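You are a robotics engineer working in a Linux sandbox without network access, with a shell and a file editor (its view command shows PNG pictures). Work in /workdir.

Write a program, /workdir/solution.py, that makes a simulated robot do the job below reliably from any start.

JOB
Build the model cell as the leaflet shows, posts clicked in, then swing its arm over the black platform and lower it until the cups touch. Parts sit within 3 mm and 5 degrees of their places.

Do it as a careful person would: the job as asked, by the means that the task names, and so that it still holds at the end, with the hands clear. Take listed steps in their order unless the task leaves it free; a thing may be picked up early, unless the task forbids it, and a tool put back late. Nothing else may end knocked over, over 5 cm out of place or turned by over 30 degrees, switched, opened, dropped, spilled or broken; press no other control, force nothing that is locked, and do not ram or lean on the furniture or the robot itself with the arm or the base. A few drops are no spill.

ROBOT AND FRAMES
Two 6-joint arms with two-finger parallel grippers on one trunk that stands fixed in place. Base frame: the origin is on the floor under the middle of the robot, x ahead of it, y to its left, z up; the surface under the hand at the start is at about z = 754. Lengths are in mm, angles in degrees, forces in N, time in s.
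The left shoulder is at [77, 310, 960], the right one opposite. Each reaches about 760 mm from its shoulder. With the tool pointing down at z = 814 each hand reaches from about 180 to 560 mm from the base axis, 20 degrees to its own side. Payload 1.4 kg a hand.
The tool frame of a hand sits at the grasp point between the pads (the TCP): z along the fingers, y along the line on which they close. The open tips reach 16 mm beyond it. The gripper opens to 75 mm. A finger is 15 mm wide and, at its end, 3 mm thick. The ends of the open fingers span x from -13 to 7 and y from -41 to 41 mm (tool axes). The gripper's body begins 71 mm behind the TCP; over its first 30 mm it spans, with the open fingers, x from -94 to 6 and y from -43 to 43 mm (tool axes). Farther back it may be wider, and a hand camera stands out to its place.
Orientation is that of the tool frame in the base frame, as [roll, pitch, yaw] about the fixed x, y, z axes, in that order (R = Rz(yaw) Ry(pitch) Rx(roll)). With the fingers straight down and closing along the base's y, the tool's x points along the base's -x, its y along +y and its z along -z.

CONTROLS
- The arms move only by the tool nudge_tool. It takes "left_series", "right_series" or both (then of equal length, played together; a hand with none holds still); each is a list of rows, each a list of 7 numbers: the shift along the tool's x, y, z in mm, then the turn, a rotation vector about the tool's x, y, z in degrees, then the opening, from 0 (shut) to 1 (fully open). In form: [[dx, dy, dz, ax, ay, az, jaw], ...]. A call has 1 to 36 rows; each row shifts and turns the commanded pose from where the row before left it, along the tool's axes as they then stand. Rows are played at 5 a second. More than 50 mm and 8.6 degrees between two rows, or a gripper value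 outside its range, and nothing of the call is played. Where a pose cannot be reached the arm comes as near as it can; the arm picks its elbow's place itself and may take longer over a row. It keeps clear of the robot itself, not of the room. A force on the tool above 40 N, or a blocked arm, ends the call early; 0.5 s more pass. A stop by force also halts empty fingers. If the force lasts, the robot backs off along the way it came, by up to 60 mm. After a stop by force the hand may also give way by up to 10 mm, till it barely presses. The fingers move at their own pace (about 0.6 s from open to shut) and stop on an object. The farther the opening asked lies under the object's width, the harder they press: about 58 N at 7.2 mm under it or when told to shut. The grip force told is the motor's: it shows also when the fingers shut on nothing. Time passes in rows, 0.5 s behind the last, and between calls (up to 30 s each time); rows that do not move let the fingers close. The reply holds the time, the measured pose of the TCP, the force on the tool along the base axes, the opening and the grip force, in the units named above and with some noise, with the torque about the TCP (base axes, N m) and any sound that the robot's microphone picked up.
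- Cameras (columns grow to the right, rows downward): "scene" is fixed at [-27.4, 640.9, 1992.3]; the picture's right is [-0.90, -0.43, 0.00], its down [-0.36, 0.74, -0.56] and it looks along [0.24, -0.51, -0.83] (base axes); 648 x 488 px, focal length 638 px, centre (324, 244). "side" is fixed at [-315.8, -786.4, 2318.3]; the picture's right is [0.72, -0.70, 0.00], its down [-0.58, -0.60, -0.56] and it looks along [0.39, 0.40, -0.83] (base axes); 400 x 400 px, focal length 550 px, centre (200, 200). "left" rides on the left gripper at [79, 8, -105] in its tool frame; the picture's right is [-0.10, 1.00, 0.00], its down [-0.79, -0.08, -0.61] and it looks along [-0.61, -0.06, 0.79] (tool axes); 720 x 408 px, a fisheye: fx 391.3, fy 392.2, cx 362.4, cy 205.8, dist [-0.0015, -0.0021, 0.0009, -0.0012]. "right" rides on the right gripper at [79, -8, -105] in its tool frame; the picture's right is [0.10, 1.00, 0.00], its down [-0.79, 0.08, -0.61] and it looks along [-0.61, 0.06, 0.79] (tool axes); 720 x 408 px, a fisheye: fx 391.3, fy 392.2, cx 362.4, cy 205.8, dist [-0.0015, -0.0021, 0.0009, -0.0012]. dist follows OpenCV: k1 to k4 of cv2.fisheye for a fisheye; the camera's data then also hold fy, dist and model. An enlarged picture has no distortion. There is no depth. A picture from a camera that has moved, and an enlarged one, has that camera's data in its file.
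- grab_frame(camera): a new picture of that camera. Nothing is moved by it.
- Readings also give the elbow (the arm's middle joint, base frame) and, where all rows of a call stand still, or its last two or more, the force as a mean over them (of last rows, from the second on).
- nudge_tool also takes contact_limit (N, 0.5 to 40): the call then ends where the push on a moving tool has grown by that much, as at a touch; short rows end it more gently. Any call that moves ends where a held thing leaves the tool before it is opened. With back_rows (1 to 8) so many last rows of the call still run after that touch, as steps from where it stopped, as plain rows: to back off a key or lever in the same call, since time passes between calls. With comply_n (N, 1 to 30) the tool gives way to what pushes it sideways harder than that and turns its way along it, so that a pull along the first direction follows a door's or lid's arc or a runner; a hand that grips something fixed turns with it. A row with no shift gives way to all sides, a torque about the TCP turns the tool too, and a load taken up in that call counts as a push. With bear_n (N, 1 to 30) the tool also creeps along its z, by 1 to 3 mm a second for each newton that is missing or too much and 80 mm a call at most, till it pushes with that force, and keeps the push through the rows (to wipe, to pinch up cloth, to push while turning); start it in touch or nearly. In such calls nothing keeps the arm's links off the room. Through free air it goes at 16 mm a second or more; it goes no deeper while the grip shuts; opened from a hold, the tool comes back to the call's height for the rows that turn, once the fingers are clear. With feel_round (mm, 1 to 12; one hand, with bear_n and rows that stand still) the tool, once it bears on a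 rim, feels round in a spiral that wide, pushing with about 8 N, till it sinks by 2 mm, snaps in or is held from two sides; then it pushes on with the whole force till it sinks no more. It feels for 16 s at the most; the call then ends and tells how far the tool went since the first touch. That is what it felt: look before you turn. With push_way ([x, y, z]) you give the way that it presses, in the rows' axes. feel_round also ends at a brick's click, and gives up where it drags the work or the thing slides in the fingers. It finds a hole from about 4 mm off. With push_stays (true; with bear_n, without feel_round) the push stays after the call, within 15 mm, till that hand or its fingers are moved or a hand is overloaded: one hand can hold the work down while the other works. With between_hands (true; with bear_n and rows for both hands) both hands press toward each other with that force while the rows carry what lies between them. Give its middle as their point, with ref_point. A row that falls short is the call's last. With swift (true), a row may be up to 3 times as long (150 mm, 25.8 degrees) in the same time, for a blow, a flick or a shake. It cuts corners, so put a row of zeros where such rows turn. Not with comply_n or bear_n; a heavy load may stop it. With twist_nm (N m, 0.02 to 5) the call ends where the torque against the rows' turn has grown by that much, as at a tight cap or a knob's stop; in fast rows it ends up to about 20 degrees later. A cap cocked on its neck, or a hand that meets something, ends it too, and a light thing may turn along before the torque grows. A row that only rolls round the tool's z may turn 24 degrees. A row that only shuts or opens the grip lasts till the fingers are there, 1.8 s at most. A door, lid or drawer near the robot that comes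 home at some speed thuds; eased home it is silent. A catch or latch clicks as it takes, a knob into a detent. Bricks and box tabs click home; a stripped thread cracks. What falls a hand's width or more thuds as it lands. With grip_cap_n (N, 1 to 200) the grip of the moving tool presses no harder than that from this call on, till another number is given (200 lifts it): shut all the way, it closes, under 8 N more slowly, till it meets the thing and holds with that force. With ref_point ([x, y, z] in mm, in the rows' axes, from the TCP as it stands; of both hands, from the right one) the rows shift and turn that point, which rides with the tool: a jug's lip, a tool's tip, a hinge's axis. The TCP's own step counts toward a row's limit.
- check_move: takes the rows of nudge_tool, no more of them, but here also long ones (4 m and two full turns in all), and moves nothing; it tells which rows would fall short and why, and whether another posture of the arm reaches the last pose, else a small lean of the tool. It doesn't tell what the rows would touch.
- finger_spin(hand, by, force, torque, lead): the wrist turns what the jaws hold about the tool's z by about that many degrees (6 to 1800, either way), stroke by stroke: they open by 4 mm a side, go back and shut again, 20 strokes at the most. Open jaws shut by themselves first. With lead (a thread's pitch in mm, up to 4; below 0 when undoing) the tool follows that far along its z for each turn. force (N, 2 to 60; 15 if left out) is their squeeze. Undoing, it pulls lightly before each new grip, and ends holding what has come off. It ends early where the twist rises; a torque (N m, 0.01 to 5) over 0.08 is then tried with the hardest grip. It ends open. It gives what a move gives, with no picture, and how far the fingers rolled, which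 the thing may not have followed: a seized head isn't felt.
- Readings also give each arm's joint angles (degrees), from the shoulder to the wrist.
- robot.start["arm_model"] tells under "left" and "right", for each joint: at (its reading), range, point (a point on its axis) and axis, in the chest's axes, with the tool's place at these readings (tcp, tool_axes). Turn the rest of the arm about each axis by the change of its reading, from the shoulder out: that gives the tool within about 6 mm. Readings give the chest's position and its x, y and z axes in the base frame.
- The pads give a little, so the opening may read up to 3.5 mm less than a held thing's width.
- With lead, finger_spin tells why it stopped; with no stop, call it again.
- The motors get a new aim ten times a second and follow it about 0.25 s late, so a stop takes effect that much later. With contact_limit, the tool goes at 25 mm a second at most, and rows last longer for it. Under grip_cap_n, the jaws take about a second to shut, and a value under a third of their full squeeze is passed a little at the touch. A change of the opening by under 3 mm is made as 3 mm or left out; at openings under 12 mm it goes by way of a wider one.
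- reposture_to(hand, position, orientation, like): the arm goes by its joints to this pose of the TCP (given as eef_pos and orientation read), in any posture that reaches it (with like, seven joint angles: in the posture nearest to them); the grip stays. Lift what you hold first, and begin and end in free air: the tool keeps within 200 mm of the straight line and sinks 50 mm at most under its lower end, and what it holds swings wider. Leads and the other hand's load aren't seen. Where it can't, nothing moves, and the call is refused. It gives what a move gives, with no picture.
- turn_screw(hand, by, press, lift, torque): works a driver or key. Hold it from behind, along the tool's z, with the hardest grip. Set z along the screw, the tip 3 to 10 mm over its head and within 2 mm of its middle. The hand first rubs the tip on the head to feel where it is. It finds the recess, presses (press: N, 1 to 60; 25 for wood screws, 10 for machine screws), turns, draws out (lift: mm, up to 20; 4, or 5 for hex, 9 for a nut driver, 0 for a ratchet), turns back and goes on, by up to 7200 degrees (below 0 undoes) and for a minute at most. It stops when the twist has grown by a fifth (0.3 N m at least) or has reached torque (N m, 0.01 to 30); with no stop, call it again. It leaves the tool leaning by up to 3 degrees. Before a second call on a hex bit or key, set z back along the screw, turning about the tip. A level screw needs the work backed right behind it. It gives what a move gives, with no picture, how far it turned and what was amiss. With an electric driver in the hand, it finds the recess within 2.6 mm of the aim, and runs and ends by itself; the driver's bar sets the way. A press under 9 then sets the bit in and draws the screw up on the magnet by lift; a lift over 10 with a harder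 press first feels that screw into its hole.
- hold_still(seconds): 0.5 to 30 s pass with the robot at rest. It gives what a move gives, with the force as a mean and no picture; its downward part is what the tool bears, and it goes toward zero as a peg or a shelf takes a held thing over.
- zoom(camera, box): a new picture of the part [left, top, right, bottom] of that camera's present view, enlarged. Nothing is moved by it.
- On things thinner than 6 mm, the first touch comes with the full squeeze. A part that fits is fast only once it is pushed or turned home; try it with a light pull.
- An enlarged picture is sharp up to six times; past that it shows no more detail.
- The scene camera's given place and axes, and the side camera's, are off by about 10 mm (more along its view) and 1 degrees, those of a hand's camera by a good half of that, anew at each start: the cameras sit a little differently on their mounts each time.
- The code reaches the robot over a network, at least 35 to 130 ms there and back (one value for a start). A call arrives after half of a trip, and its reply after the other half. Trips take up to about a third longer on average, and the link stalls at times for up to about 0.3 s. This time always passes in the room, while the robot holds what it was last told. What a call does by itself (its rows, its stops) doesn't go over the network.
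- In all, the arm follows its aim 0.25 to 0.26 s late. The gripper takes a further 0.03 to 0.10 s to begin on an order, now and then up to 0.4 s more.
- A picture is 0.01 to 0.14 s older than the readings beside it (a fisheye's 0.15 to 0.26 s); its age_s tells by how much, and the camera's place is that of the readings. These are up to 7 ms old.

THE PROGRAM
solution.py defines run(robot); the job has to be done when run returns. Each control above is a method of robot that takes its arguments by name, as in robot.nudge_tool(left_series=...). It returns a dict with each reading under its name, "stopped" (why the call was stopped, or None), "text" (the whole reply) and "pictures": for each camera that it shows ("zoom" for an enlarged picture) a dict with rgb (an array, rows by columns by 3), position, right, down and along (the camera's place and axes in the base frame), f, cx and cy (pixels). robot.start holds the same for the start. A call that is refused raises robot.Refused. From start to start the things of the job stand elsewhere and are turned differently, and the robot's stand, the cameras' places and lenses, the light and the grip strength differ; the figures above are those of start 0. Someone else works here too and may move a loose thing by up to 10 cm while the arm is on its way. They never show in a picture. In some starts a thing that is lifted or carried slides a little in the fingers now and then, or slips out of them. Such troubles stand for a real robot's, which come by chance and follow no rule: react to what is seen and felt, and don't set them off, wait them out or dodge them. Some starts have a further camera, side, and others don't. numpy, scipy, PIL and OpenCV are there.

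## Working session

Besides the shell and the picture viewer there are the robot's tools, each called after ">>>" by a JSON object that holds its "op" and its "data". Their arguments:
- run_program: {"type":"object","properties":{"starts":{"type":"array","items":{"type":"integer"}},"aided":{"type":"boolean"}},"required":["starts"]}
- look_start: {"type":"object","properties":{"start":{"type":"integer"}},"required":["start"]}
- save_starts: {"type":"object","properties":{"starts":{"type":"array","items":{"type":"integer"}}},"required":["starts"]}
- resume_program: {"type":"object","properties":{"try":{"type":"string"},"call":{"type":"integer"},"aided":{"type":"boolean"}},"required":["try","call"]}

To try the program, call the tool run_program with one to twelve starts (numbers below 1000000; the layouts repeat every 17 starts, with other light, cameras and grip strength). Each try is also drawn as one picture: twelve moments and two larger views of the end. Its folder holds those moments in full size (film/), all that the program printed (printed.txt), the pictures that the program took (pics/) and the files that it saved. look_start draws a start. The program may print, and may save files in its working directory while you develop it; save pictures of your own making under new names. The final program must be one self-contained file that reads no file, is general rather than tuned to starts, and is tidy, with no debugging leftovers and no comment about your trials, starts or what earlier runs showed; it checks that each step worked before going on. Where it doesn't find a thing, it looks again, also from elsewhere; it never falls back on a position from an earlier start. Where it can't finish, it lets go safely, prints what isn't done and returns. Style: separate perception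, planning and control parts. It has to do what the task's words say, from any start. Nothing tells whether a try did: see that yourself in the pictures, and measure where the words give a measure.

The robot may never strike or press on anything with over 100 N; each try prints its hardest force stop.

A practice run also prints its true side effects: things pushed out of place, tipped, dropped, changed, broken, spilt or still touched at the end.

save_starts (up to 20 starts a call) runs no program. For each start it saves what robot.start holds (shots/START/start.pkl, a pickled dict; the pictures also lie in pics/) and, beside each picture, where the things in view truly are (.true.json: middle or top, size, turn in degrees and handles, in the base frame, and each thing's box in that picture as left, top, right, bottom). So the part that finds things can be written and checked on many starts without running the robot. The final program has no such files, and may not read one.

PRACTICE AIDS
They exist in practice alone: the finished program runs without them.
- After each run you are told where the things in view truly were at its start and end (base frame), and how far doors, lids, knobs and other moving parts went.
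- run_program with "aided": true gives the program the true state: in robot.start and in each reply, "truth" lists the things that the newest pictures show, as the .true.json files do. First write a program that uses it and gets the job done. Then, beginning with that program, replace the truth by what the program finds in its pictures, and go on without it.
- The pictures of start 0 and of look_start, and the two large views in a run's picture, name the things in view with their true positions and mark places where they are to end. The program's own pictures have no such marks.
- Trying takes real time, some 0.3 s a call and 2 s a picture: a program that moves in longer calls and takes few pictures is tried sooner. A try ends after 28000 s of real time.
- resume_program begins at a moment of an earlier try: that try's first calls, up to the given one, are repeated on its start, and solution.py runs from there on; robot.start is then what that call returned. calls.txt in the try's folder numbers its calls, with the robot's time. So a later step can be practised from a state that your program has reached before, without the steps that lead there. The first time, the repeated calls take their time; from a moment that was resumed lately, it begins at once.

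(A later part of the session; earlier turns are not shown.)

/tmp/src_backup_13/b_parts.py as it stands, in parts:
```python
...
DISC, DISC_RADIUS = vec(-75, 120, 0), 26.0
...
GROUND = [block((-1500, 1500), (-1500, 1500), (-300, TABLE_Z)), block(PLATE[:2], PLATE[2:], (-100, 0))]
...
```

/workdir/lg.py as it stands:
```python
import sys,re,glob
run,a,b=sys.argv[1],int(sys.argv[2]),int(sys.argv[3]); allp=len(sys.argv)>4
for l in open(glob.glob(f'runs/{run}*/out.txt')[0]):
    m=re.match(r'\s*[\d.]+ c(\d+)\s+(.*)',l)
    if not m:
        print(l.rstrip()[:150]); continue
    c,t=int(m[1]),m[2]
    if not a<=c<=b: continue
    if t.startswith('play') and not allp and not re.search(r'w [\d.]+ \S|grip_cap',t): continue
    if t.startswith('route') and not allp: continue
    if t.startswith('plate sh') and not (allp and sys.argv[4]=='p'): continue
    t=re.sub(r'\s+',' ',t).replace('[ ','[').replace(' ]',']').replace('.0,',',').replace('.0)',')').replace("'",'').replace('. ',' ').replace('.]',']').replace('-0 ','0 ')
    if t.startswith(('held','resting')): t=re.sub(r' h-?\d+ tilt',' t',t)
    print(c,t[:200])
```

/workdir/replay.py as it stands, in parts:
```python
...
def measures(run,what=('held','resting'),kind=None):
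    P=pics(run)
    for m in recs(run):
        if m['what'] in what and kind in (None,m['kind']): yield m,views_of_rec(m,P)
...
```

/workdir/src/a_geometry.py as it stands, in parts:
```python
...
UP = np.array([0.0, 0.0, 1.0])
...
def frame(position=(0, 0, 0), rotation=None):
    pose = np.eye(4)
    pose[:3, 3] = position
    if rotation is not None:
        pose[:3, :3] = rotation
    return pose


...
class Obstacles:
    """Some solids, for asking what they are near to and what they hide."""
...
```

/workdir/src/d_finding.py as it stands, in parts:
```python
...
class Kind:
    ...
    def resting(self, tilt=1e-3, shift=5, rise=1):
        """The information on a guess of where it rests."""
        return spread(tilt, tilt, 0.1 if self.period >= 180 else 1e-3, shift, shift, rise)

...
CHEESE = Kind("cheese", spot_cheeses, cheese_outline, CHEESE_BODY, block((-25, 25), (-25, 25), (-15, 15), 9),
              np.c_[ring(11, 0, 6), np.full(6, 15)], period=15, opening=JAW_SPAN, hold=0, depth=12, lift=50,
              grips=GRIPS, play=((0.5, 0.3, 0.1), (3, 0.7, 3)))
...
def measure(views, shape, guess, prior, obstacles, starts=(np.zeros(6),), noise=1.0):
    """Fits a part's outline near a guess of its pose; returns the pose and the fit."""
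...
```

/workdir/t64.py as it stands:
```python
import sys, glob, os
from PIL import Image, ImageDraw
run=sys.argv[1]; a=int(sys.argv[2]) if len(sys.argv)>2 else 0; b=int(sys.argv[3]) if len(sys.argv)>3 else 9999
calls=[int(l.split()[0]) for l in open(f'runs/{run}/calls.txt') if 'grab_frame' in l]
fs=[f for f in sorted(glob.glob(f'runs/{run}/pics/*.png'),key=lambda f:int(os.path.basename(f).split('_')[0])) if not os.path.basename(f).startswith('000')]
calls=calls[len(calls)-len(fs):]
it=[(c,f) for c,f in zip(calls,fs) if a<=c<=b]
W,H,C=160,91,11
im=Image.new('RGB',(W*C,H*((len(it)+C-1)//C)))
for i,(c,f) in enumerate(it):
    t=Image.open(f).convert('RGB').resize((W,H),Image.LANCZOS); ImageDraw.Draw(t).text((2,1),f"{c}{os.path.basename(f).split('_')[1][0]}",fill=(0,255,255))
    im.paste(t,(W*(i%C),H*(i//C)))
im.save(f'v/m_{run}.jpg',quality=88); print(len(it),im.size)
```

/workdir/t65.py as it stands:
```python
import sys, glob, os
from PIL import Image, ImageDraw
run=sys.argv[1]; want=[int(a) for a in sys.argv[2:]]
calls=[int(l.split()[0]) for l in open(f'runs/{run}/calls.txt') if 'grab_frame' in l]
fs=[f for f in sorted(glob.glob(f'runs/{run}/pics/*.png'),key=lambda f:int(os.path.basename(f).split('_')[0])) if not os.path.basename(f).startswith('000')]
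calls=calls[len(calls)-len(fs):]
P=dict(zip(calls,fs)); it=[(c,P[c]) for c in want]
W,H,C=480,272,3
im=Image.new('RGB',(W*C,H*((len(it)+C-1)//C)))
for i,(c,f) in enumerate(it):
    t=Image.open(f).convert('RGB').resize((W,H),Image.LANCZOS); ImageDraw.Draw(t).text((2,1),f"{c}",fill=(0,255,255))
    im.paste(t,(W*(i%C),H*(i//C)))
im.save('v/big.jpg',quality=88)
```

>>> {"op": "run_program", "data": {"starts": [114,123,124,125,126,127], "aided": true}}

```text
start 114: the program ran to its end; ended at 461 s after 251 calls; force stops 0; side effects: none; picture: runs/051_start114/film.png
truly, at the start (base frame, mm): model platform middle [382.0, -380.0, 749.0], turned 140.0 degrees; model cheese middle [416.0, 373.0, 755.0], turned 146.0 degrees; model cheese middle [313.0, 171.0, 755.0], turned -111.0 degrees; model cheese middle [500.0, 41.0, 755.0], turned -47.0 degrees; magazine post middle [440.0, 268.0, 808.0], turned -90.0 degrees; magazine post middle [440.0, 220.0, 808.0], turned -90.0 degrees; magazine post middle [440.0, 172.0, 808.0], turned -90.0 degrees; model arm middle [408.0, -96.0, 907.0], turned to 35.0 degrees (shut -6.0, open 40.0); model arm turret middle [396.0, -65.0, 803.0], turned to 70.0 degrees (shut -25.0, open 85.0); model cell leaflet middle [691.0, -90.0, 873.0], turned -79.0 degrees
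truly, at the end (base frame, mm): model platform middle [303.0, -193.0, 763.0], turned 52.0 degrees; model cheese middle [320.0, 45.0, 829.0], turned 101.0 degrees; model cheese middle [320.0, 44.0, 769.0], turned 9.0 degrees; model cheese middle [320.0, 45.0, 799.0], turned -62.0 degrees; magazine post middle [303.0, 16.0, 809.0], turned -30.0 degrees; magazine post middle [303.0, 74.0, 809.0], turned -120.0 degrees; magazine post middle [353.0, 45.0, 809.0], turned 133.0 degrees; model arm middle [350.0, -134.0, 884.0], turned to -0.1 degrees (shut -6.0, open 40.0)
truly, parts that move: model arm turns from -6 (shut) to 40 (open) degrees: 35 at the start, -0.1 to 35.6 on the way, -0.1 at the end; model arm turret turns from -25 (shut) to 85 (open) degrees: 70 at the start, -0.2 to 70 on the way, 0.6 at the end
c245 the right arm did not get through its move
The cell is built and its arm is lowered.

start 123: the program ran to its end; ended at 514 s after 277 calls; force stops 0; side effects: none; picture: runs/051_start123/film.png
truly, at the start (base frame, mm): model platform middle [359.0, -491.0, 749.0], turned 65.0 degrees; model cheese middle [566.0, 206.0, 755.0], turned -169.0 degrees; model cheese middle [349.0, 243.0, 755.0], turned -12.0 degrees; model cheese middle [226.0, 109.0, 755.0], turned 41.0 degrees; magazine post middle [440.0, 168.0, 808.0], turned -90.0 degrees; magazine post middle [440.0, 120.0, 808.0], turned -90.0 degrees; magazine post middle [440.0, 72.0, 808.0], turned -90.0 degrees; model arm middle [408.0, -196.0, 907.0], turned to 35.0 degrees (shut -6.0, open 40.0); model arm turret middle [396.0, -165.0, 803.0], turned to 70.0 degrees (shut -25.0, open 85.0); model cell leaflet middle [582.0, -278.0, 873.0], turned -92.0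 degrees
truly, at the end (base frame, mm): model platform middle [303.0, -294.0, 763.0], turned 52.0 degrees; model cheese middle [321.0, -55.0, 829.0], turned 161.0 degrees; model cheese middle [319.0, -55.0, 799.0], turned -27.0 degrees; model cheese middle [321.0, -54.0, 769.0], turned 161.0 degrees; magazine post middle [303.0, -84.0, 809.0], turned -16.0 degrees; magazine post middle [303.0, -26.0, 809.0], turned -60.0 degrees; magazine post middle [353.0, -55.0, 809.0], turned -151.0 degrees; model arm middle [349.0, -233.0, 884.0], turned to -0.1 degrees (shut -6.0, open 40.0); model arm turret middle [404.0, -172.0, 803.0], turned to -0.5 degrees (shut -25.0, open 85.0); model cell leaflet middle [582.0, -278.0, 873.0], turned -92.0 degrees
truly, parts that move: model arm turns from -6 (shut) to 40 (open) degrees: 35 at the start, -0.1 to 35.5 on the way, -0.1 at the end; model arm turret turns from -25 (shut) to 85 (open) degrees: 70 at the start, -1.2 to 70.1 on the way, -0.5 at the end
c106 a pose is out of reach
The cell is built and its arm is lowered.

start 124: the program ran to its end; ended at 506 s after 277 calls; force stops 0; side effects: none; picture: runs/051_start124/film.png
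truly, at the start (base frame, mm): model platform middle [319.0, -399.0, 749.0], turned -114.0 degrees; model cheese middle [280.0, 400.0, 755.0], turned -147.0 degrees; model cheese middle [597.0, 340.0, 755.0], turned -113.0 degrees; model cheese middle [240.0, 107.0, 755.0], turned 49.0 degrees; magazine post middle [490.0, 268.0, 808.0], turned -90.0 degrees; magazine post middle [490.0, 220.0, 808.0], turned -90.0 degrees; magazine post middle [490.0, 172.0, 808.0], turned -90.0 degrees; model arm middle [458.0, -96.0, 907.0], turned to 35.0 degrees (shut -6.0, open 40.0); model arm turret middle [446.0, -65.0, 803.0], turned to 70.0 degrees (shut -25.0, open 85.0)
truly, at the end (base frame, mm): model platform middle [353.0, -193.0, 763.0], turned -128.0 degrees; model cheese middle [369.0, 45.0, 799.0], turned 109.0 degrees; model cheese middle [370.0, 45.0, 829.0], turned -143.0 degrees; model cheese middle [371.0, 45.0, 769.0], turned 168.0 degrees; magazine post middle [353.0, 16.0, 809.0], turned -30.0 degrees; magazine post middle [353.0, 74.0, 809.0], turned -120.0 degrees; magazine post middle [403.0, 45.0, 809.0], turned -165.0 degrees; model arm middle [400.0, -133.0, 884.0], turned to -0.1 degrees (shut -6.0, open 40.0)
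truly, parts that move: model arm turns from -6 (shut) to 40 (open) degrees: 35 at the start, -0.1 to 35 on the way, -0.1 at the end; model arm turret turns from -25 (shut) to 85 (open) degrees: 70 at the start, -0.6 to 70 on the way, 0 at the end
c93 a pose is out of reach
c136 a pose is out of reach
The cell is built and its arm is lowered.

start 125: the program ran to its end; ended at 500 s after 268 calls; force stops 0; side effects: none; picture: runs/051_start125/film.png
truly, at the start (base frame, mm): model platform middle [307.0, -294.0, 749.0], turned -131.0 degrees; model cheese middle [560.0, 156.0, 755.0], turned -73.0 degrees; model cheese middle [377.0, 304.0, 755.0], turned -95.0 degrees; model cheese middle [372.0, 198.0, 755.0], turned -131.0 degrees; magazine post middle [490.0, 318.0, 808.0], turned -90.0 degrees; magazine post middle [490.0, 270.0, 808.0], turned -90.0 degrees; magazine post middle [490.0, 222.0, 808.0], turned -90.0 degrees; model arm middle [458.0, -46.0, 907.0], turned to 35.0 degrees (shut -6.0, open 40.0); model arm turret middle [446.0, -15.0, 803.0], turned to 70.0 degrees (shut -25.0, open 85.0)
truly, at the end (base frame, mm): model platform middle [353.0, -143.0, 763.0], turned -128.0 degrees; model cheese middle [370.0, 96.0, 799.0], turned -88.0 degrees; model cheese middle [370.0, 95.0, 829.0], turned -140.0 degrees; model cheese middle [370.0, 95.0, 769.0], turned -11.0 degrees; magazine post middle [353.0, 66.0, 809.0], turned -59.0 degrees; magazine post middle [353.0, 124.0, 809.0], turned -149.0 degrees; magazine post middle [403.0, 95.0, 809.0], turned 149.0 degrees; model arm middle [400.0, -83.0, 884.0], turned to -0.1 degrees (shut -6.0, open 40.0)
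truly, parts that move: model arm turns from -6 (shut) to 40 (open) degrees: 35 at the start, -0.1 to 35.8 on the way, -0.1 at the end; model arm turret turns from -25 (shut) to 85 (open) degrees: 70 at the start, -0.6 to 70.8 on the way, 0.1 at the end
c158 a pose is out of reach
The cell is built and its arm is lowered.

start 126: the program ran to its end; ended at 480 s after 258 calls; force stops 0; side effects: none; picture: runs/051_start126/film.png
truly, at the start (base frame, mm): model platform middle [582.0, -358.0, 749.0], turned 32.0 degrees; model cheese middle [391.0, 260.0, 755.0], turned -148.0 degrees; model cheese middle [295.0, 79.0, 755.0], turned -2.0 degrees; model cheese middle [323.0, 382.0, 755.0], turned 11.0 degrees; magazine post middle [540.0, 268.0, 808.0], turned -90.0 degrees; magazine post middle [540.0, 220.0, 808.0], turned -90.0 degrees; magazine post middle [540.0, 172.0, 808.0], turned -90.0 degrees; model arm middle [508.0, -96.0, 907.0], turned to 35.0 degrees (shut -6.0, open 40.0); model arm turret middle [496.0, -65.0, 803.0], turned to 70.0 degrees (shut -25.0, open 85.0)
truly, at the end (base frame, mm): model platform middle [403.0, -193.0, 763.0], turned 52.0 degrees; model cheese middle [420.0, 46.0, 799.0], turned -73.0 degrees; model cheese middle [420.0, 46.0, 769.0], turned 13.0 degrees; model cheese middle [416.0, 45.0, 829.0], turned 5.0 degrees; magazine post middle [403.0, 16.0, 809.0], turned -30.0 degrees; magazine post middle [403.0, 74.0, 809.0], turned -90.0 degrees; magazine post middle [453.0, 45.0, 809.0], turned -134.0 degrees; model arm middle [451.0, -134.0, 884.0], turned to -0.1 degrees (shut -6.0, open 40.0)
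truly, parts that move: model arm turns from -6 (shut) to 40 (open) degrees: 35 at the start, -0.1 to 35.5 on the way, -0.1 at the end; model arm turret turns from -25 (shut) to 85 (open) degrees: 70 at the start, 0.5 to 70 on the way, 0.9 at the end
c92 a pose is out of reach
The cell is built and its arm is lowered.

start 127: the program ran to its end; ended at 477 s after 263 calls; force stops 0; side effects: none; picture: runs/051_start127/film.png
truly, at the start (base frame, mm): model platform middle [462.0, -355.0, 749.0], turned 40.0 degrees; model cheese middle [335.0, 272.0, 755.0], turned -42.0 degrees; model cheese middle [459.0, 315.0, 755.0], turned -61.0 degrees; model cheese middle [640.0, 230.0, 755.0], turned 53.0 degrees; magazine post middle [540.0, 318.0, 808.0], turned -90.0 degrees; magazine post middle [540.0, 270.0, 808.0], turned -90.0 degrees; magazine post middle [540.0, 222.0, 808.0], turned -90.0 degrees; model arm middle [508.0, -46.0, 907.0], turned to 35.0 degrees (shut -6.0, open 40.0); model arm turret middle [496.0, -15.0, 803.0], turned to 70.0 degrees (shut -25.0, open 85.0)
truly, at the end (base frame, mm): model platform middle [403.0, -143.0, 763.0], turned 52.0 degrees; model cheese middle [420.0, 95.0, 769.0], turned 33.0 degrees; model cheese middle [420.0, 94.0, 799.0], turned -61.0 degrees; model cheese middle [420.0, 94.0, 829.0], turned 8.0 degrees; magazine post middle [403.0, 66.0, 809.0], turned -31.0 degrees; magazine post middle [403.0, 124.0, 809.0], turned -150.0 degrees; magazine post middle [453.0, 95.0, 809.0], turned -180.0 degrees
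truly, parts that move: model arm turns from -6 (shut) to 40 (open) degrees: 35 at the start, -0.1 to 35.6 on the way, -0.1 at the end; model arm turret turns from -25 (shut) to 85 (open) degrees: 70 at the start, -0.2 to 70 on the way, 0.2 at the end
c92 a pose is out of reach
The cell is built and its arm is lowered.
```

```bash
cd /workdir && f(){ tr -s ' ' | cut -c1-190; }; echo 126; python3 lg.py 051_start126 76 96 a | grep -v "plate \|route\|play" | f; grep -E "PRACTICE|TROUBLE|plan post|snap|resting (cheese|post)" runs/051_start126/out.txt | f | awk '{split($2,a,"c"); if (a[2]>96 && a[2]<215) print}' | cut -c1-150; echo 114; python3 lg.py 051_start114 241 247 a | f | cut -c1-260; echo 125; python3 lg.py 051_start125 155 158 a | f
```

```text
126
76 held cheese [-76 120.3 100.7] t [-0.4 0.3] d [-0.1 0 0 0 0 -0] *0.64/89 TRUE [-76 120 101] -5.0
78 held cheese [-75.4 119.8 86.4] t [-0.1 0.1] d [0 0 0 0.1 0 -0.1] *0.61/86 TRUE [-76 120 87] -4.0
80 held cheese [-73.8 118.9 76.1] t [-0.3 0.1] d [-0.1 0 0 0 0 0] *0.62/87 TRUE [-74 119 76] -4.0
82 held cheese [-74.1 119.1 75.5] t [-0.2 0.1] d [0 0 0 0.1 0 -0] *0.59/83 TRUE [-74 119 76] -4.0
84 held cheese [-75.4 120.1 74.9] t [0.1 -0] d [0 0 0 -0.1 0 0.1] *0.61/86 TRUE [-75 120 75] -4.0
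88 resting cheese [-75.4 120.2 75] t [0 0] d [0 0 0 -0.5 -0.3 -0] *0.88/80 TRUE [-75 120 75] -4.0
92 resting cheese [-75.5 120.2 74.9] t [0 0] d [0 0 0 -0.5 0.2 -0.1] *0.98/183 TRUE [-75 120 75] -4.0
92 resting cheese [-74.7 120.3 15.7] t [0 -0] d [0 0 0 0.3 0.3 0.7] *1.00/120 TRUE [-75 121 15] 13.0
92 resting cheese [-74.7 120.3 44.7] t [0 0] d [0 0 0 0.3 0.3 -0.3] *1.00/29 TRUE [-75 120 45] -73.0
92 resting cheese [-75.5 120.2 74.9] t [0 0] d [0 0 0 0 0 -0] *0.98/182 TRUE [-75 120 75] -4.0
92 stock [(po, 44, 344), (po, 44, 296), (po, 44, 248), (pl, 84, -284)] t0.0
92 TROUBLE Trouble a pose is out of reach
 318.9 c98 resting cheese [-75.4 120.1 74.8] h-0 tilt [0. 0.] d [-0. 0. -0. -0.4 0.1 -0.2] *0.98/180 TRUE [-75. 120. 75.] -4.0
 319.0 c98 resting cheese [-74.8 120.4 15.8] h-0 tilt [ 0. -0.] d [ 0. 0. -0. 0.2 0.4 0.8] *1.00/119 TRUE [-75. 121. 15.] 13.0
 319.0 c98 resting cheese [-74.7 120.1 44.8] h0 tilt [-0. -0.] d [ 0. -0. 0. 0.3 0.1 -0.2] *1.00/26 TRUE [-75. 120. 45.] -73.0
 319.1 c98 resting cheese [-75.4 120.1 74.8] h-0 tilt [0. 0.] d [-0. 0. -0. -0. -0. -0.] *0.97/181 TRUE [-75. 120. 75.] -4.0
 325.2 c101 plan post [ 44. 248. 0.] (232, 'left', 20, -75, 32) t1.4
 330.5 c103 resting post [ 45.3 246.8 0.2] h0 tilt [ 0. -0.] d [ 0. 0. 0. 1.5 -1.2 0.2] *0.95/60 0.95/60 TRUE [ 45. 247. 0.] -90.0
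 333.7 c105 resting post [ 45.1 246.9 0.2] h0 tilt [ 0. -0.] d [ 0. -0. 0. -0.2 0.1 0.1] *0.99/68 TRUE [ 45. 247. 0.] -90.0
 401.0 c130 play l 2 p[-39.9 128.9 102.3] h-120 l20 err [ 39.3 -31.5 84.1] r14.2 F [ 1. -0. 27.] w 11.0 heard: snap
 413.4 c134 plan post [ 44. 296. 0.] (306, 'left', 10, -60, 32) t1.6
 419.3 c136 resting post [ 45.3 295.3 0.6] h-0 tilt [ 0. -0.] d [ 0. 0. -0. 1.5 -0.8 0.6] *1.00/108 1.00/108 TRUE [ 45. 295. 0.] -90.0
 422.1 c138 resting post [ 45.1 295.4 1.1] h0 tilt [ 0. -0.] d [ 0. 0. 0. -0.1 0.1 0.5] *1.00/108 TRUE [ 45. 295. 0.] -90.0
 472.3 c160 play l 2 p[-94.6 153.8 112.2] h-60 l10 err [ 24. -14.6 42.7] r8.1 F [ 0. -1. 17.] w 11.0 heard: snap
 482.4 c164 plan post [ 44. 344. 0.] (311, 'left', 10, 0, 32) t1.9
 487.6 c166 resting post [ 44.9 342.6 0.1] h0 tilt [ 0. -0.] d [ 0. 0. 0. 1.1 -1.4 0.1] *1.00/108 1.00/108 0.32/33 TRUE [ 45. 343. 0.] -90.0
 490.1 c168 resting post [ 44.9 342.8 0.3] h-0 tilt [ 0. -0.] d [-0. 0. -0. 0. 0.1 0.2] *1.00/108 TRUE [ 45. 343. 0.] -90.0
 567.8 c190 play l 2 p[-95.3 89. 108.5] h60 l10 err [ 25.8 -27.5 60.2] r11.0 F [ 0. -2. 20.] w 11.0 heard: snap
114
241 play r 1 p[-83.1 -108 99.4] h52 l50 err [0.3 -1.4 3.2] r0.2 F [-2 1 4] w 19.0
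242 play r 0 p[-83.7 -108 98.5] h52 l50 err [-0.3 -1.4 2.3] r0.3 F [-1 -1 1] w 26.9
243 play r 0 p[-82.8 -108.3 97.7] h52 l50 err [0.6 -1.7 1.5] r0.3 F [0 2 1] w 46.1
244 play r 7 p[-120.4 -156.8 152.2] h52 l49 err [-0.4 -1.6 -2.1] r0.3 F [0 0 -1] w 46.1
244 route 2 clear 36..45 q [39 -19 131 53 104 40] t0.0
245 play r 13 p[-145.4 -136.7 153.9] h25 l28 err [0 0 0] r0.0 F [0 -2 -2] w 46.1 right hand out of reach, approached as far as the arm can: row 7 (row 7: the arm would meet the robots body; 
245 TROUBLE Barred the right arm did not get through its move
245 route 2 clear 33..66 q [30 -9 111 73 93 33] t0.1
246 play r 8 p[-163.1 -107.5 229.3] h-10 l4 err [-2.9 -1.1 -0.9] r1.3 F [0 -1 -0] w 46.1
247 play r 0 p[-163 -107.4 229.4] h-10 l4 err [-2.8 -1 -0.8] r1.3 F [0 -1 -1] w 46.1
125
155 play l 0 p[-96.3 154 108.4] h-60 l21 err [-0.9 0.1 -0.2] r0.3 F [0 1 0] w 31.9
156 play l 3 p[-98.2 154.1 145.5] h-60 l21 err [-1.9 0.1 -3] r0.3 F [1 0 -0] w 31.9
156 plan post [42 345 0] (312, left, 10, 0, 32) t1.9
156 route 3 clear 18..61 q [-3 32 71 66 90 0] t0.0
157 play l 15 p[28.6 343.9 191.5] h0 l10 err [-0.5 -1.4 0.7] r0.3 F [-2 0 0] w 31.9
158 resting post [45.7 343.3 0.5] t [11.5 11.1] d [-11.3 11.6 -0.3 4.2 -1.9 0.5] *1.00/108 0.19/20 TRUE [56 354 -1] -88.0
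158 stock [(po, 46, 343), (pl, -138, -263)] t0.0
158 TROUBLE Trouble a pose is out of reach
158 route 2 clear 70..40 q [22 5 116 45 74 -47] t0.0
```

```bash
cd /workdir && python3 t64.py 051_start126 74 215
```

```text
41 (1760, 364)
```

View /workdir/v/m_051_start126.jpg

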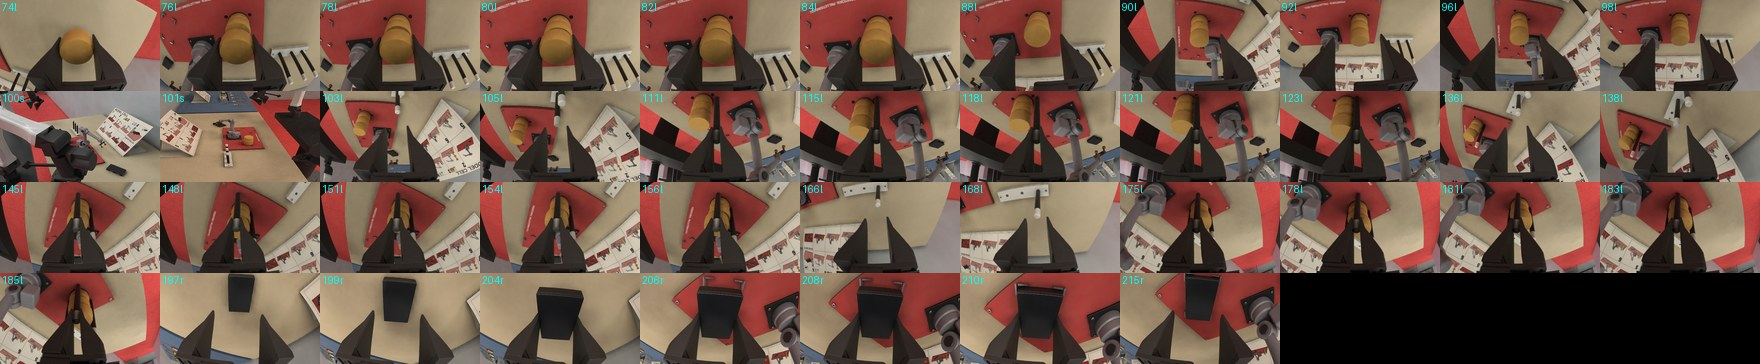

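```bash
cd /workdir && f(){ tr -s ' ' | cut -c1-170; }; python3 lg.py 051_start126 111 133 a | grep -v "plate \|route" | f; sed -n 128,160p src/g_control.py; sed -n 170,200p src/g_control.py; grep -n -A6 "^def hand_pose" src/*.py | cut -d- -f3-; grep -h "TROUBLE.*out of reach" -B4 runs/051_start12[347]/out.txt | grep -E "PRACTICE|plan|resting|TROUBLE" | f
```

```text
111 held post [-27.3 119.6 31.6] t [0.3 0.3] d [-0.1 0 0 0 -0.2 0.9] 0.94/32 *0.85/63 TRUE [-27 120 31] -135.0
112 play l 3 p[-24.9 126.4 125.5] h-120 l20 err [-0.1 1.4 -2.8] r0.8 F [2 0 0] w 11.0
113 play l 3 p[-24.5 125.3 128.5] h-120 l20 err [0.2 1.7 -2.7] r0.6 F [0 1 -1] w 11.0
114 play l 4 p[-26.1 128.5 117.7] h-120 l20 err [3.7 -1.8 16.9] r1.9 F [1 -1 6] w 11.0
115 held post [-31.8 124.1 9.9] t [1 -0.6] d [0 0 0 0.1 0 0] 0.94/32 *0.87/60 TRUE [-31 123 10] -135.0
116 play l 6 p[-26.4 129.6 128.4] h-120 l20 err [0.6 1.1 -1.4] r0.2 F [-1 0 -1] w 11.0
117 play l 2 p[-23 125.8 138.3] h-120 l20 err [0 0.5 0.3] r0.1 F [-6 3 -2] w 11.0
118 held post [-26.2 121.8 29.8] t [0 -0] d [-0.1 -0.1 0 0.1 -0.1 0] 0.94/32 *0.82/61 TRUE [-26 121 30] -135.0
119 play l 4 p[-35.3 127.3 122.7] h-120 l20 err [0.4 2.6 -2.9] r0.5 F [2 0 -1] w 11.0
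120 play l 3 p[-35.5 124.4 126.3] h-120 l20 err [0.5 2.3 -2.2] r0.2 F [0 0 -1] w 11.0
121 held post [-39.2 120.8 17.6] t [0.4 -0.3] d [0.1 0.1 0 0 0.1 0] 0.85/17 *0.51/38 TRUE [-39 120 17] -135.0
122 play l 12 p[-37.3 125.1 113.7] h-120 l20 err [0.6 3 2.1] r0.3 F [1 -1 1] w 11.0
123 held post [-41.6 120.4 5.5] t [0.3 -0.1] d [0 0.1 0 -0.2 0.1 -0] 0.93/14 *0.45/33 TRUE [-42 120 5] -135.0
124 play l 4 p[-37.8 127.1 109.7] h-120 l20 err [8.6 -5.9 19.2] r3.6 F [2 -1 7] w 11.0
125 play l 3 p[-37.6 127.3 108.6] h-120 l20 err [13.7 -9.9 33.2] r5.5 F [1 0 11] w 11.0
126 play l 2 p[-37.7 127.8 107.9] h-120 l20 err [18.6 -13.6 44.5] r7.2 F [-1 0 13] w 11.0
127 play l 2 p[-38.2 127.6 107.1] h-120 l20 err [23.3 -18.3 55.1] r9.1 F [-2 0 16] w 11.0
128 play l 2 p[-38.1 128 106.4] h-120 l20 err [29 -22.5 65.6] r11.0 F [-1 0 21] w 11.0
129 play l 2 p[-40.6 128.2 104.2] h-120 l20 err [32.3 -27.2 74.2] r12.5 F [0 1 24] w 11.0
130 play l 2 p[-39.9 128.9 102.3] h-120 l20 err [39.3 -31.5 84.1] r14.2 F [1 0 27] w 11.0 heard: snap
131 play l 13 p[-37.5 126.1 109.1] h-120 l20 err [0.7 0.8 6.9] r0.5 F [-1 1 1] w 11.0
132 play l 0 p[-36.7 126.4 103.4] h-120 l20 err [1.5 1 1.2] r0.2 F [0 0 0] w 19.1
133 play l 0 p[-36.7 126.2 103.5] h-120 l20 err [1.5 0.8 1.3] r0.3 F [-1 0 1] w 31.9
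        return self.chain.posture(angles).tool

    def move(self, *tools, step=15):
        """Goes on straight lines through true tool poses."""
        aims = [self.aim]
        for tool in tools:
            aims += poses_between(aims[-1], self.aim_for(tool), step, 4)
        self.go(aims[1:])

    def correct(self, tool, most_lead=MOST_LEAD):
        """Shifts the command by what the arm falls short of a near pose, but never far beyond that pose."""
        wanted = self.aim_for(tool)
        lead = self.aim[:3, 3] - self.reading[:3, 3]
        aim = shifted(wanted, lead * min(1, most_lead / (norm(lead) + 1e-9)))
        self.go(poses_between(self.aim, aim, max(norm(step_between(self.aim, aim)[3:]) / 2.9, 0.5), 4))

    def settle(self, tool, tolerance, rounds=4):
        """Corrects until the tool is within the tolerance (in x, y and z) of a pose; returns whether it is."""
        for left in range(rounds, -1, -1):
            if norm((self.tool[:3, 3] - tool[:3, 3]) / tolerance) < 1:
                return True
            if left:
                self.correct(tool)
        return False

    def push(self, force, *tools):
        """Commands what the soft joints need in order to press straight down with a force while the tool has these poses."""
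        aims, angles = [self.aim], self.angles
        for tool in tools:
            angles = self.chain.solve(self.aim_for(tool), angles)
            pose, axes, points = self.chain.posture(angles)
            bent = angles - force * UP @ joint_slopes(axes, points, pose[:3, 3])[3:] / STIFFNESS
            aims += poses_between(aims[-1], self.chain.posture(bent).tool, 8, 3)
                if self.clicked or height - self.tool[2, 3] > (3.5 if count else 8) or self.force[2] > MOST_PUSH:
                    break
        self.push(0, shifted(start, (self.tool[2, 3] - start[2, 3]) * UP))

    def shut(self, force=200):
        self.opening = 0.0
        self.play([], rest=1, grip_cap_n=force)

    def release(self, opening):
        """Opens the fingers, at first only a little so that the hand comes to rest close to what it held."""
        for self.opening in sorted({min(self.width + 8, opening), opening}):
            self.play([], rest=1)
        self.load = None

    def look(self, solids):
        """A picture from the hand's camera, placed by the plate where that shows."""
        return self.place_view(View(self.robot.grab_frame(camera=self.side)["pictures"][self.side]), solids)

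    def place_view(self, view, solids):
        self.read(view.told_pose @ inverse(self.told_mount))
        hide_hand(view, self.calibration.mount, self.width)
        if self.load:
            solids = solids + placed_at(self.tool @ self.load.pose, [self.load.kind.solid])
        fit = locate_camera(view, *self.calibration.expected_camera(self.angles), Obstacles(solids))
        if fit:
            self.calibration.learn(self.angles, view.pose, fit.information)
        return view


src/a_geometry.py:124:def hand_pose(point, heading, lean):
    """A tool pose: fingers down, camera looking along the heading, fingertips leaning forward."""
    return frame(point, turn(UP * heading * DEG) @ turn([0, -lean * DEG, 0]) @ np.diag([-1.0, 1.0, -1.0]))


def spread(*sigmas):
    """The information matrix of independent values with these standard deviations."""
 344.2 c105 resting cheese [-74.3 120.5 75. ] h-0 tilt [0. 0.] d [-0. 0. -0. 0. 0. -0.] *0.93/168 TRUE [-74. 120. 75.] 161.0
 352.1 c106 TROUBLE Trouble a pose is out of reach
 298.2 c93 PRACTICE TIP [ 43. 296. 0.] 46 24 
 298.2 c93 TROUBLE Trouble a pose is out of reach
 411.5 c136 resting post [ 46. 295.2 0.2] h-1 tilt [11.2 11. ] d [-11.1 11.3 0.2 2.5 -1.1 0.2] *1.00/75 0.26/28 TRUE [ 56. 306. -1.] -89.0
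 411.6 c136 TROUBLE Trouble a pose is out of reach
 307.6 c92 resting cheese [-74.3 119.5 15.9] h-0 tilt [ 0. -0.] d [ 0. 0. -0. 0.7 -0.5 0.9] *1.00/141 TRUE [-75. 120. 15.] 33.0
 307.7 c92 resting cheese [-75.3 119.2 44.7] h-0 tilt [0. 0.] d [-0. 0. -0. -0.3 -0.8 -0.3] *1.00/37 TRUE [-75. 119. 45.] -61.0
 307.7 c92 resting cheese [-74.9 119.2 74.9] h0 tilt [ 0. -0.] d [ 0. 0. 0. 0. 0. -0.] *0.99/185 TRUE [-75. 119. 75.] 8.0
 307.8 c92 TROUBLE Trouble a pose is out of reach
```

```bash
cd /workdir && cat > t67.py <<'EOF'
from replay import *
import sys
run=sys.argv[1]; ob=Obstacles(GROUND); last=None
for m,vs in measures(run):
    c=m['calls'][-1]
    if c<int(sys.argv[2]) or c==last: continue
    last=c; v=vs[-1]; v.hidden[:]=0; v.hidden[250:]=1
    out=[]
    for z in (75,45):
        pose,fit=measure([v],cheese_outline,frame(DISC+z*UP),CHEESE.resting(shift=3),ob)
        out.append('%s %d'%((pose[:2,3]-DISC[:2]).round(1),fit.count) if fit.count>20 else '-')
    print(c,m['what'],out)
EOF
python3 t67.py 051_start126 98 | head -24; python3 t65.py 051_start126 121 123 136 145 175 185; grep -n "truth" src/z_dev.py | cut -c1-200
```

```text
98 resting ['[-1.   0.1] 91', '[-0.4  0.1] 41']
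103 resting ['[-0.5 -0. ] 93', '[0.9 1.4] 47']
105 resting ['[-0.8 -0.2] 97', '[-0.8 -1.2] 49']
111 held ['[-0.4  0.2] 94', '[-1.  -0.6] 42']
115 held ['[-0.3  0.1] 60', '[-0.1  0. ] 37']
118 held ['[-0.5  0.1] 90', '[-0.9 -0.4] 43']
121 held ['[-0.   0.5] 56', '[-0.3  0.1] 22']
123 held ['[-1.3 -0.2] 56', '[-1.1 -0.4] 28']
136 resting ['[-6.1  1. ] 94', '[-0.2  0.2] 36']
138 resting ['[-6.1  1.1] 57', '[0.1 1.4] 43']
145 held ['[-6.4  2. ] 61', '[-0.2  0.2] 35']
148 held ['[-6.3  2.9] 33', '[-0.4  0.6] 39']
151 held ['[-6.3  1.7] 64', '[-0.2  0.2] 37']
154 held ['[-6.4  1.8] 65', '[-0.2  0.2] 34']
156 held ['[-5.7 -0.3] 62', '[-0.2  0.2] 38']
166 resting ['-', '-']
168 resting ['-', '-']
175 held ['[-5.6 -1. ] 44', '[-0.3  0. ] 33']
178 held ['[-5.6 -1.1] 48', '[-0.4 -0.1] 34']
181 held ['[-5.7 -1. ] 45', '[-0.5 -0.3] 34']
183 held ['[-5.5 -1.1] 54', '[-0.2  0.1] 31']
185 held ['[-3.7 -0.4] 50', '[-0.3 -0.1] 37']
197 resting ['-', '-']
199 resting ['-', '-']
13:    def __init__(s, r): s._r = r; s.start = r.start; _n['truth'] = r.start.get('truth'); _truth('x', UP)
22:            if r.get('truth'): _n['truth'] = r['truth']
51:def _truth(name, place):
52:    T = _n.get('truth') or []; T = T['things'] if isinstance(T, dict) else T
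64:         *['%s%.2f/%d' % ('*' * (p is pose), f.share, f.count) for p, f in sorted(fits, key=lambda x: -x[1].share)[:3]], _truth(kind.name, shown[:3, 3]))
74:    _log('  model', r, 'guesses', len(guesses), guesses[0], 'TRUE', [x.get('now') for x in (_n.get('truth') or []) if 'now' in x]); v = views[-1]; pose = model_pose(guesses[0] if r is None else r)
```

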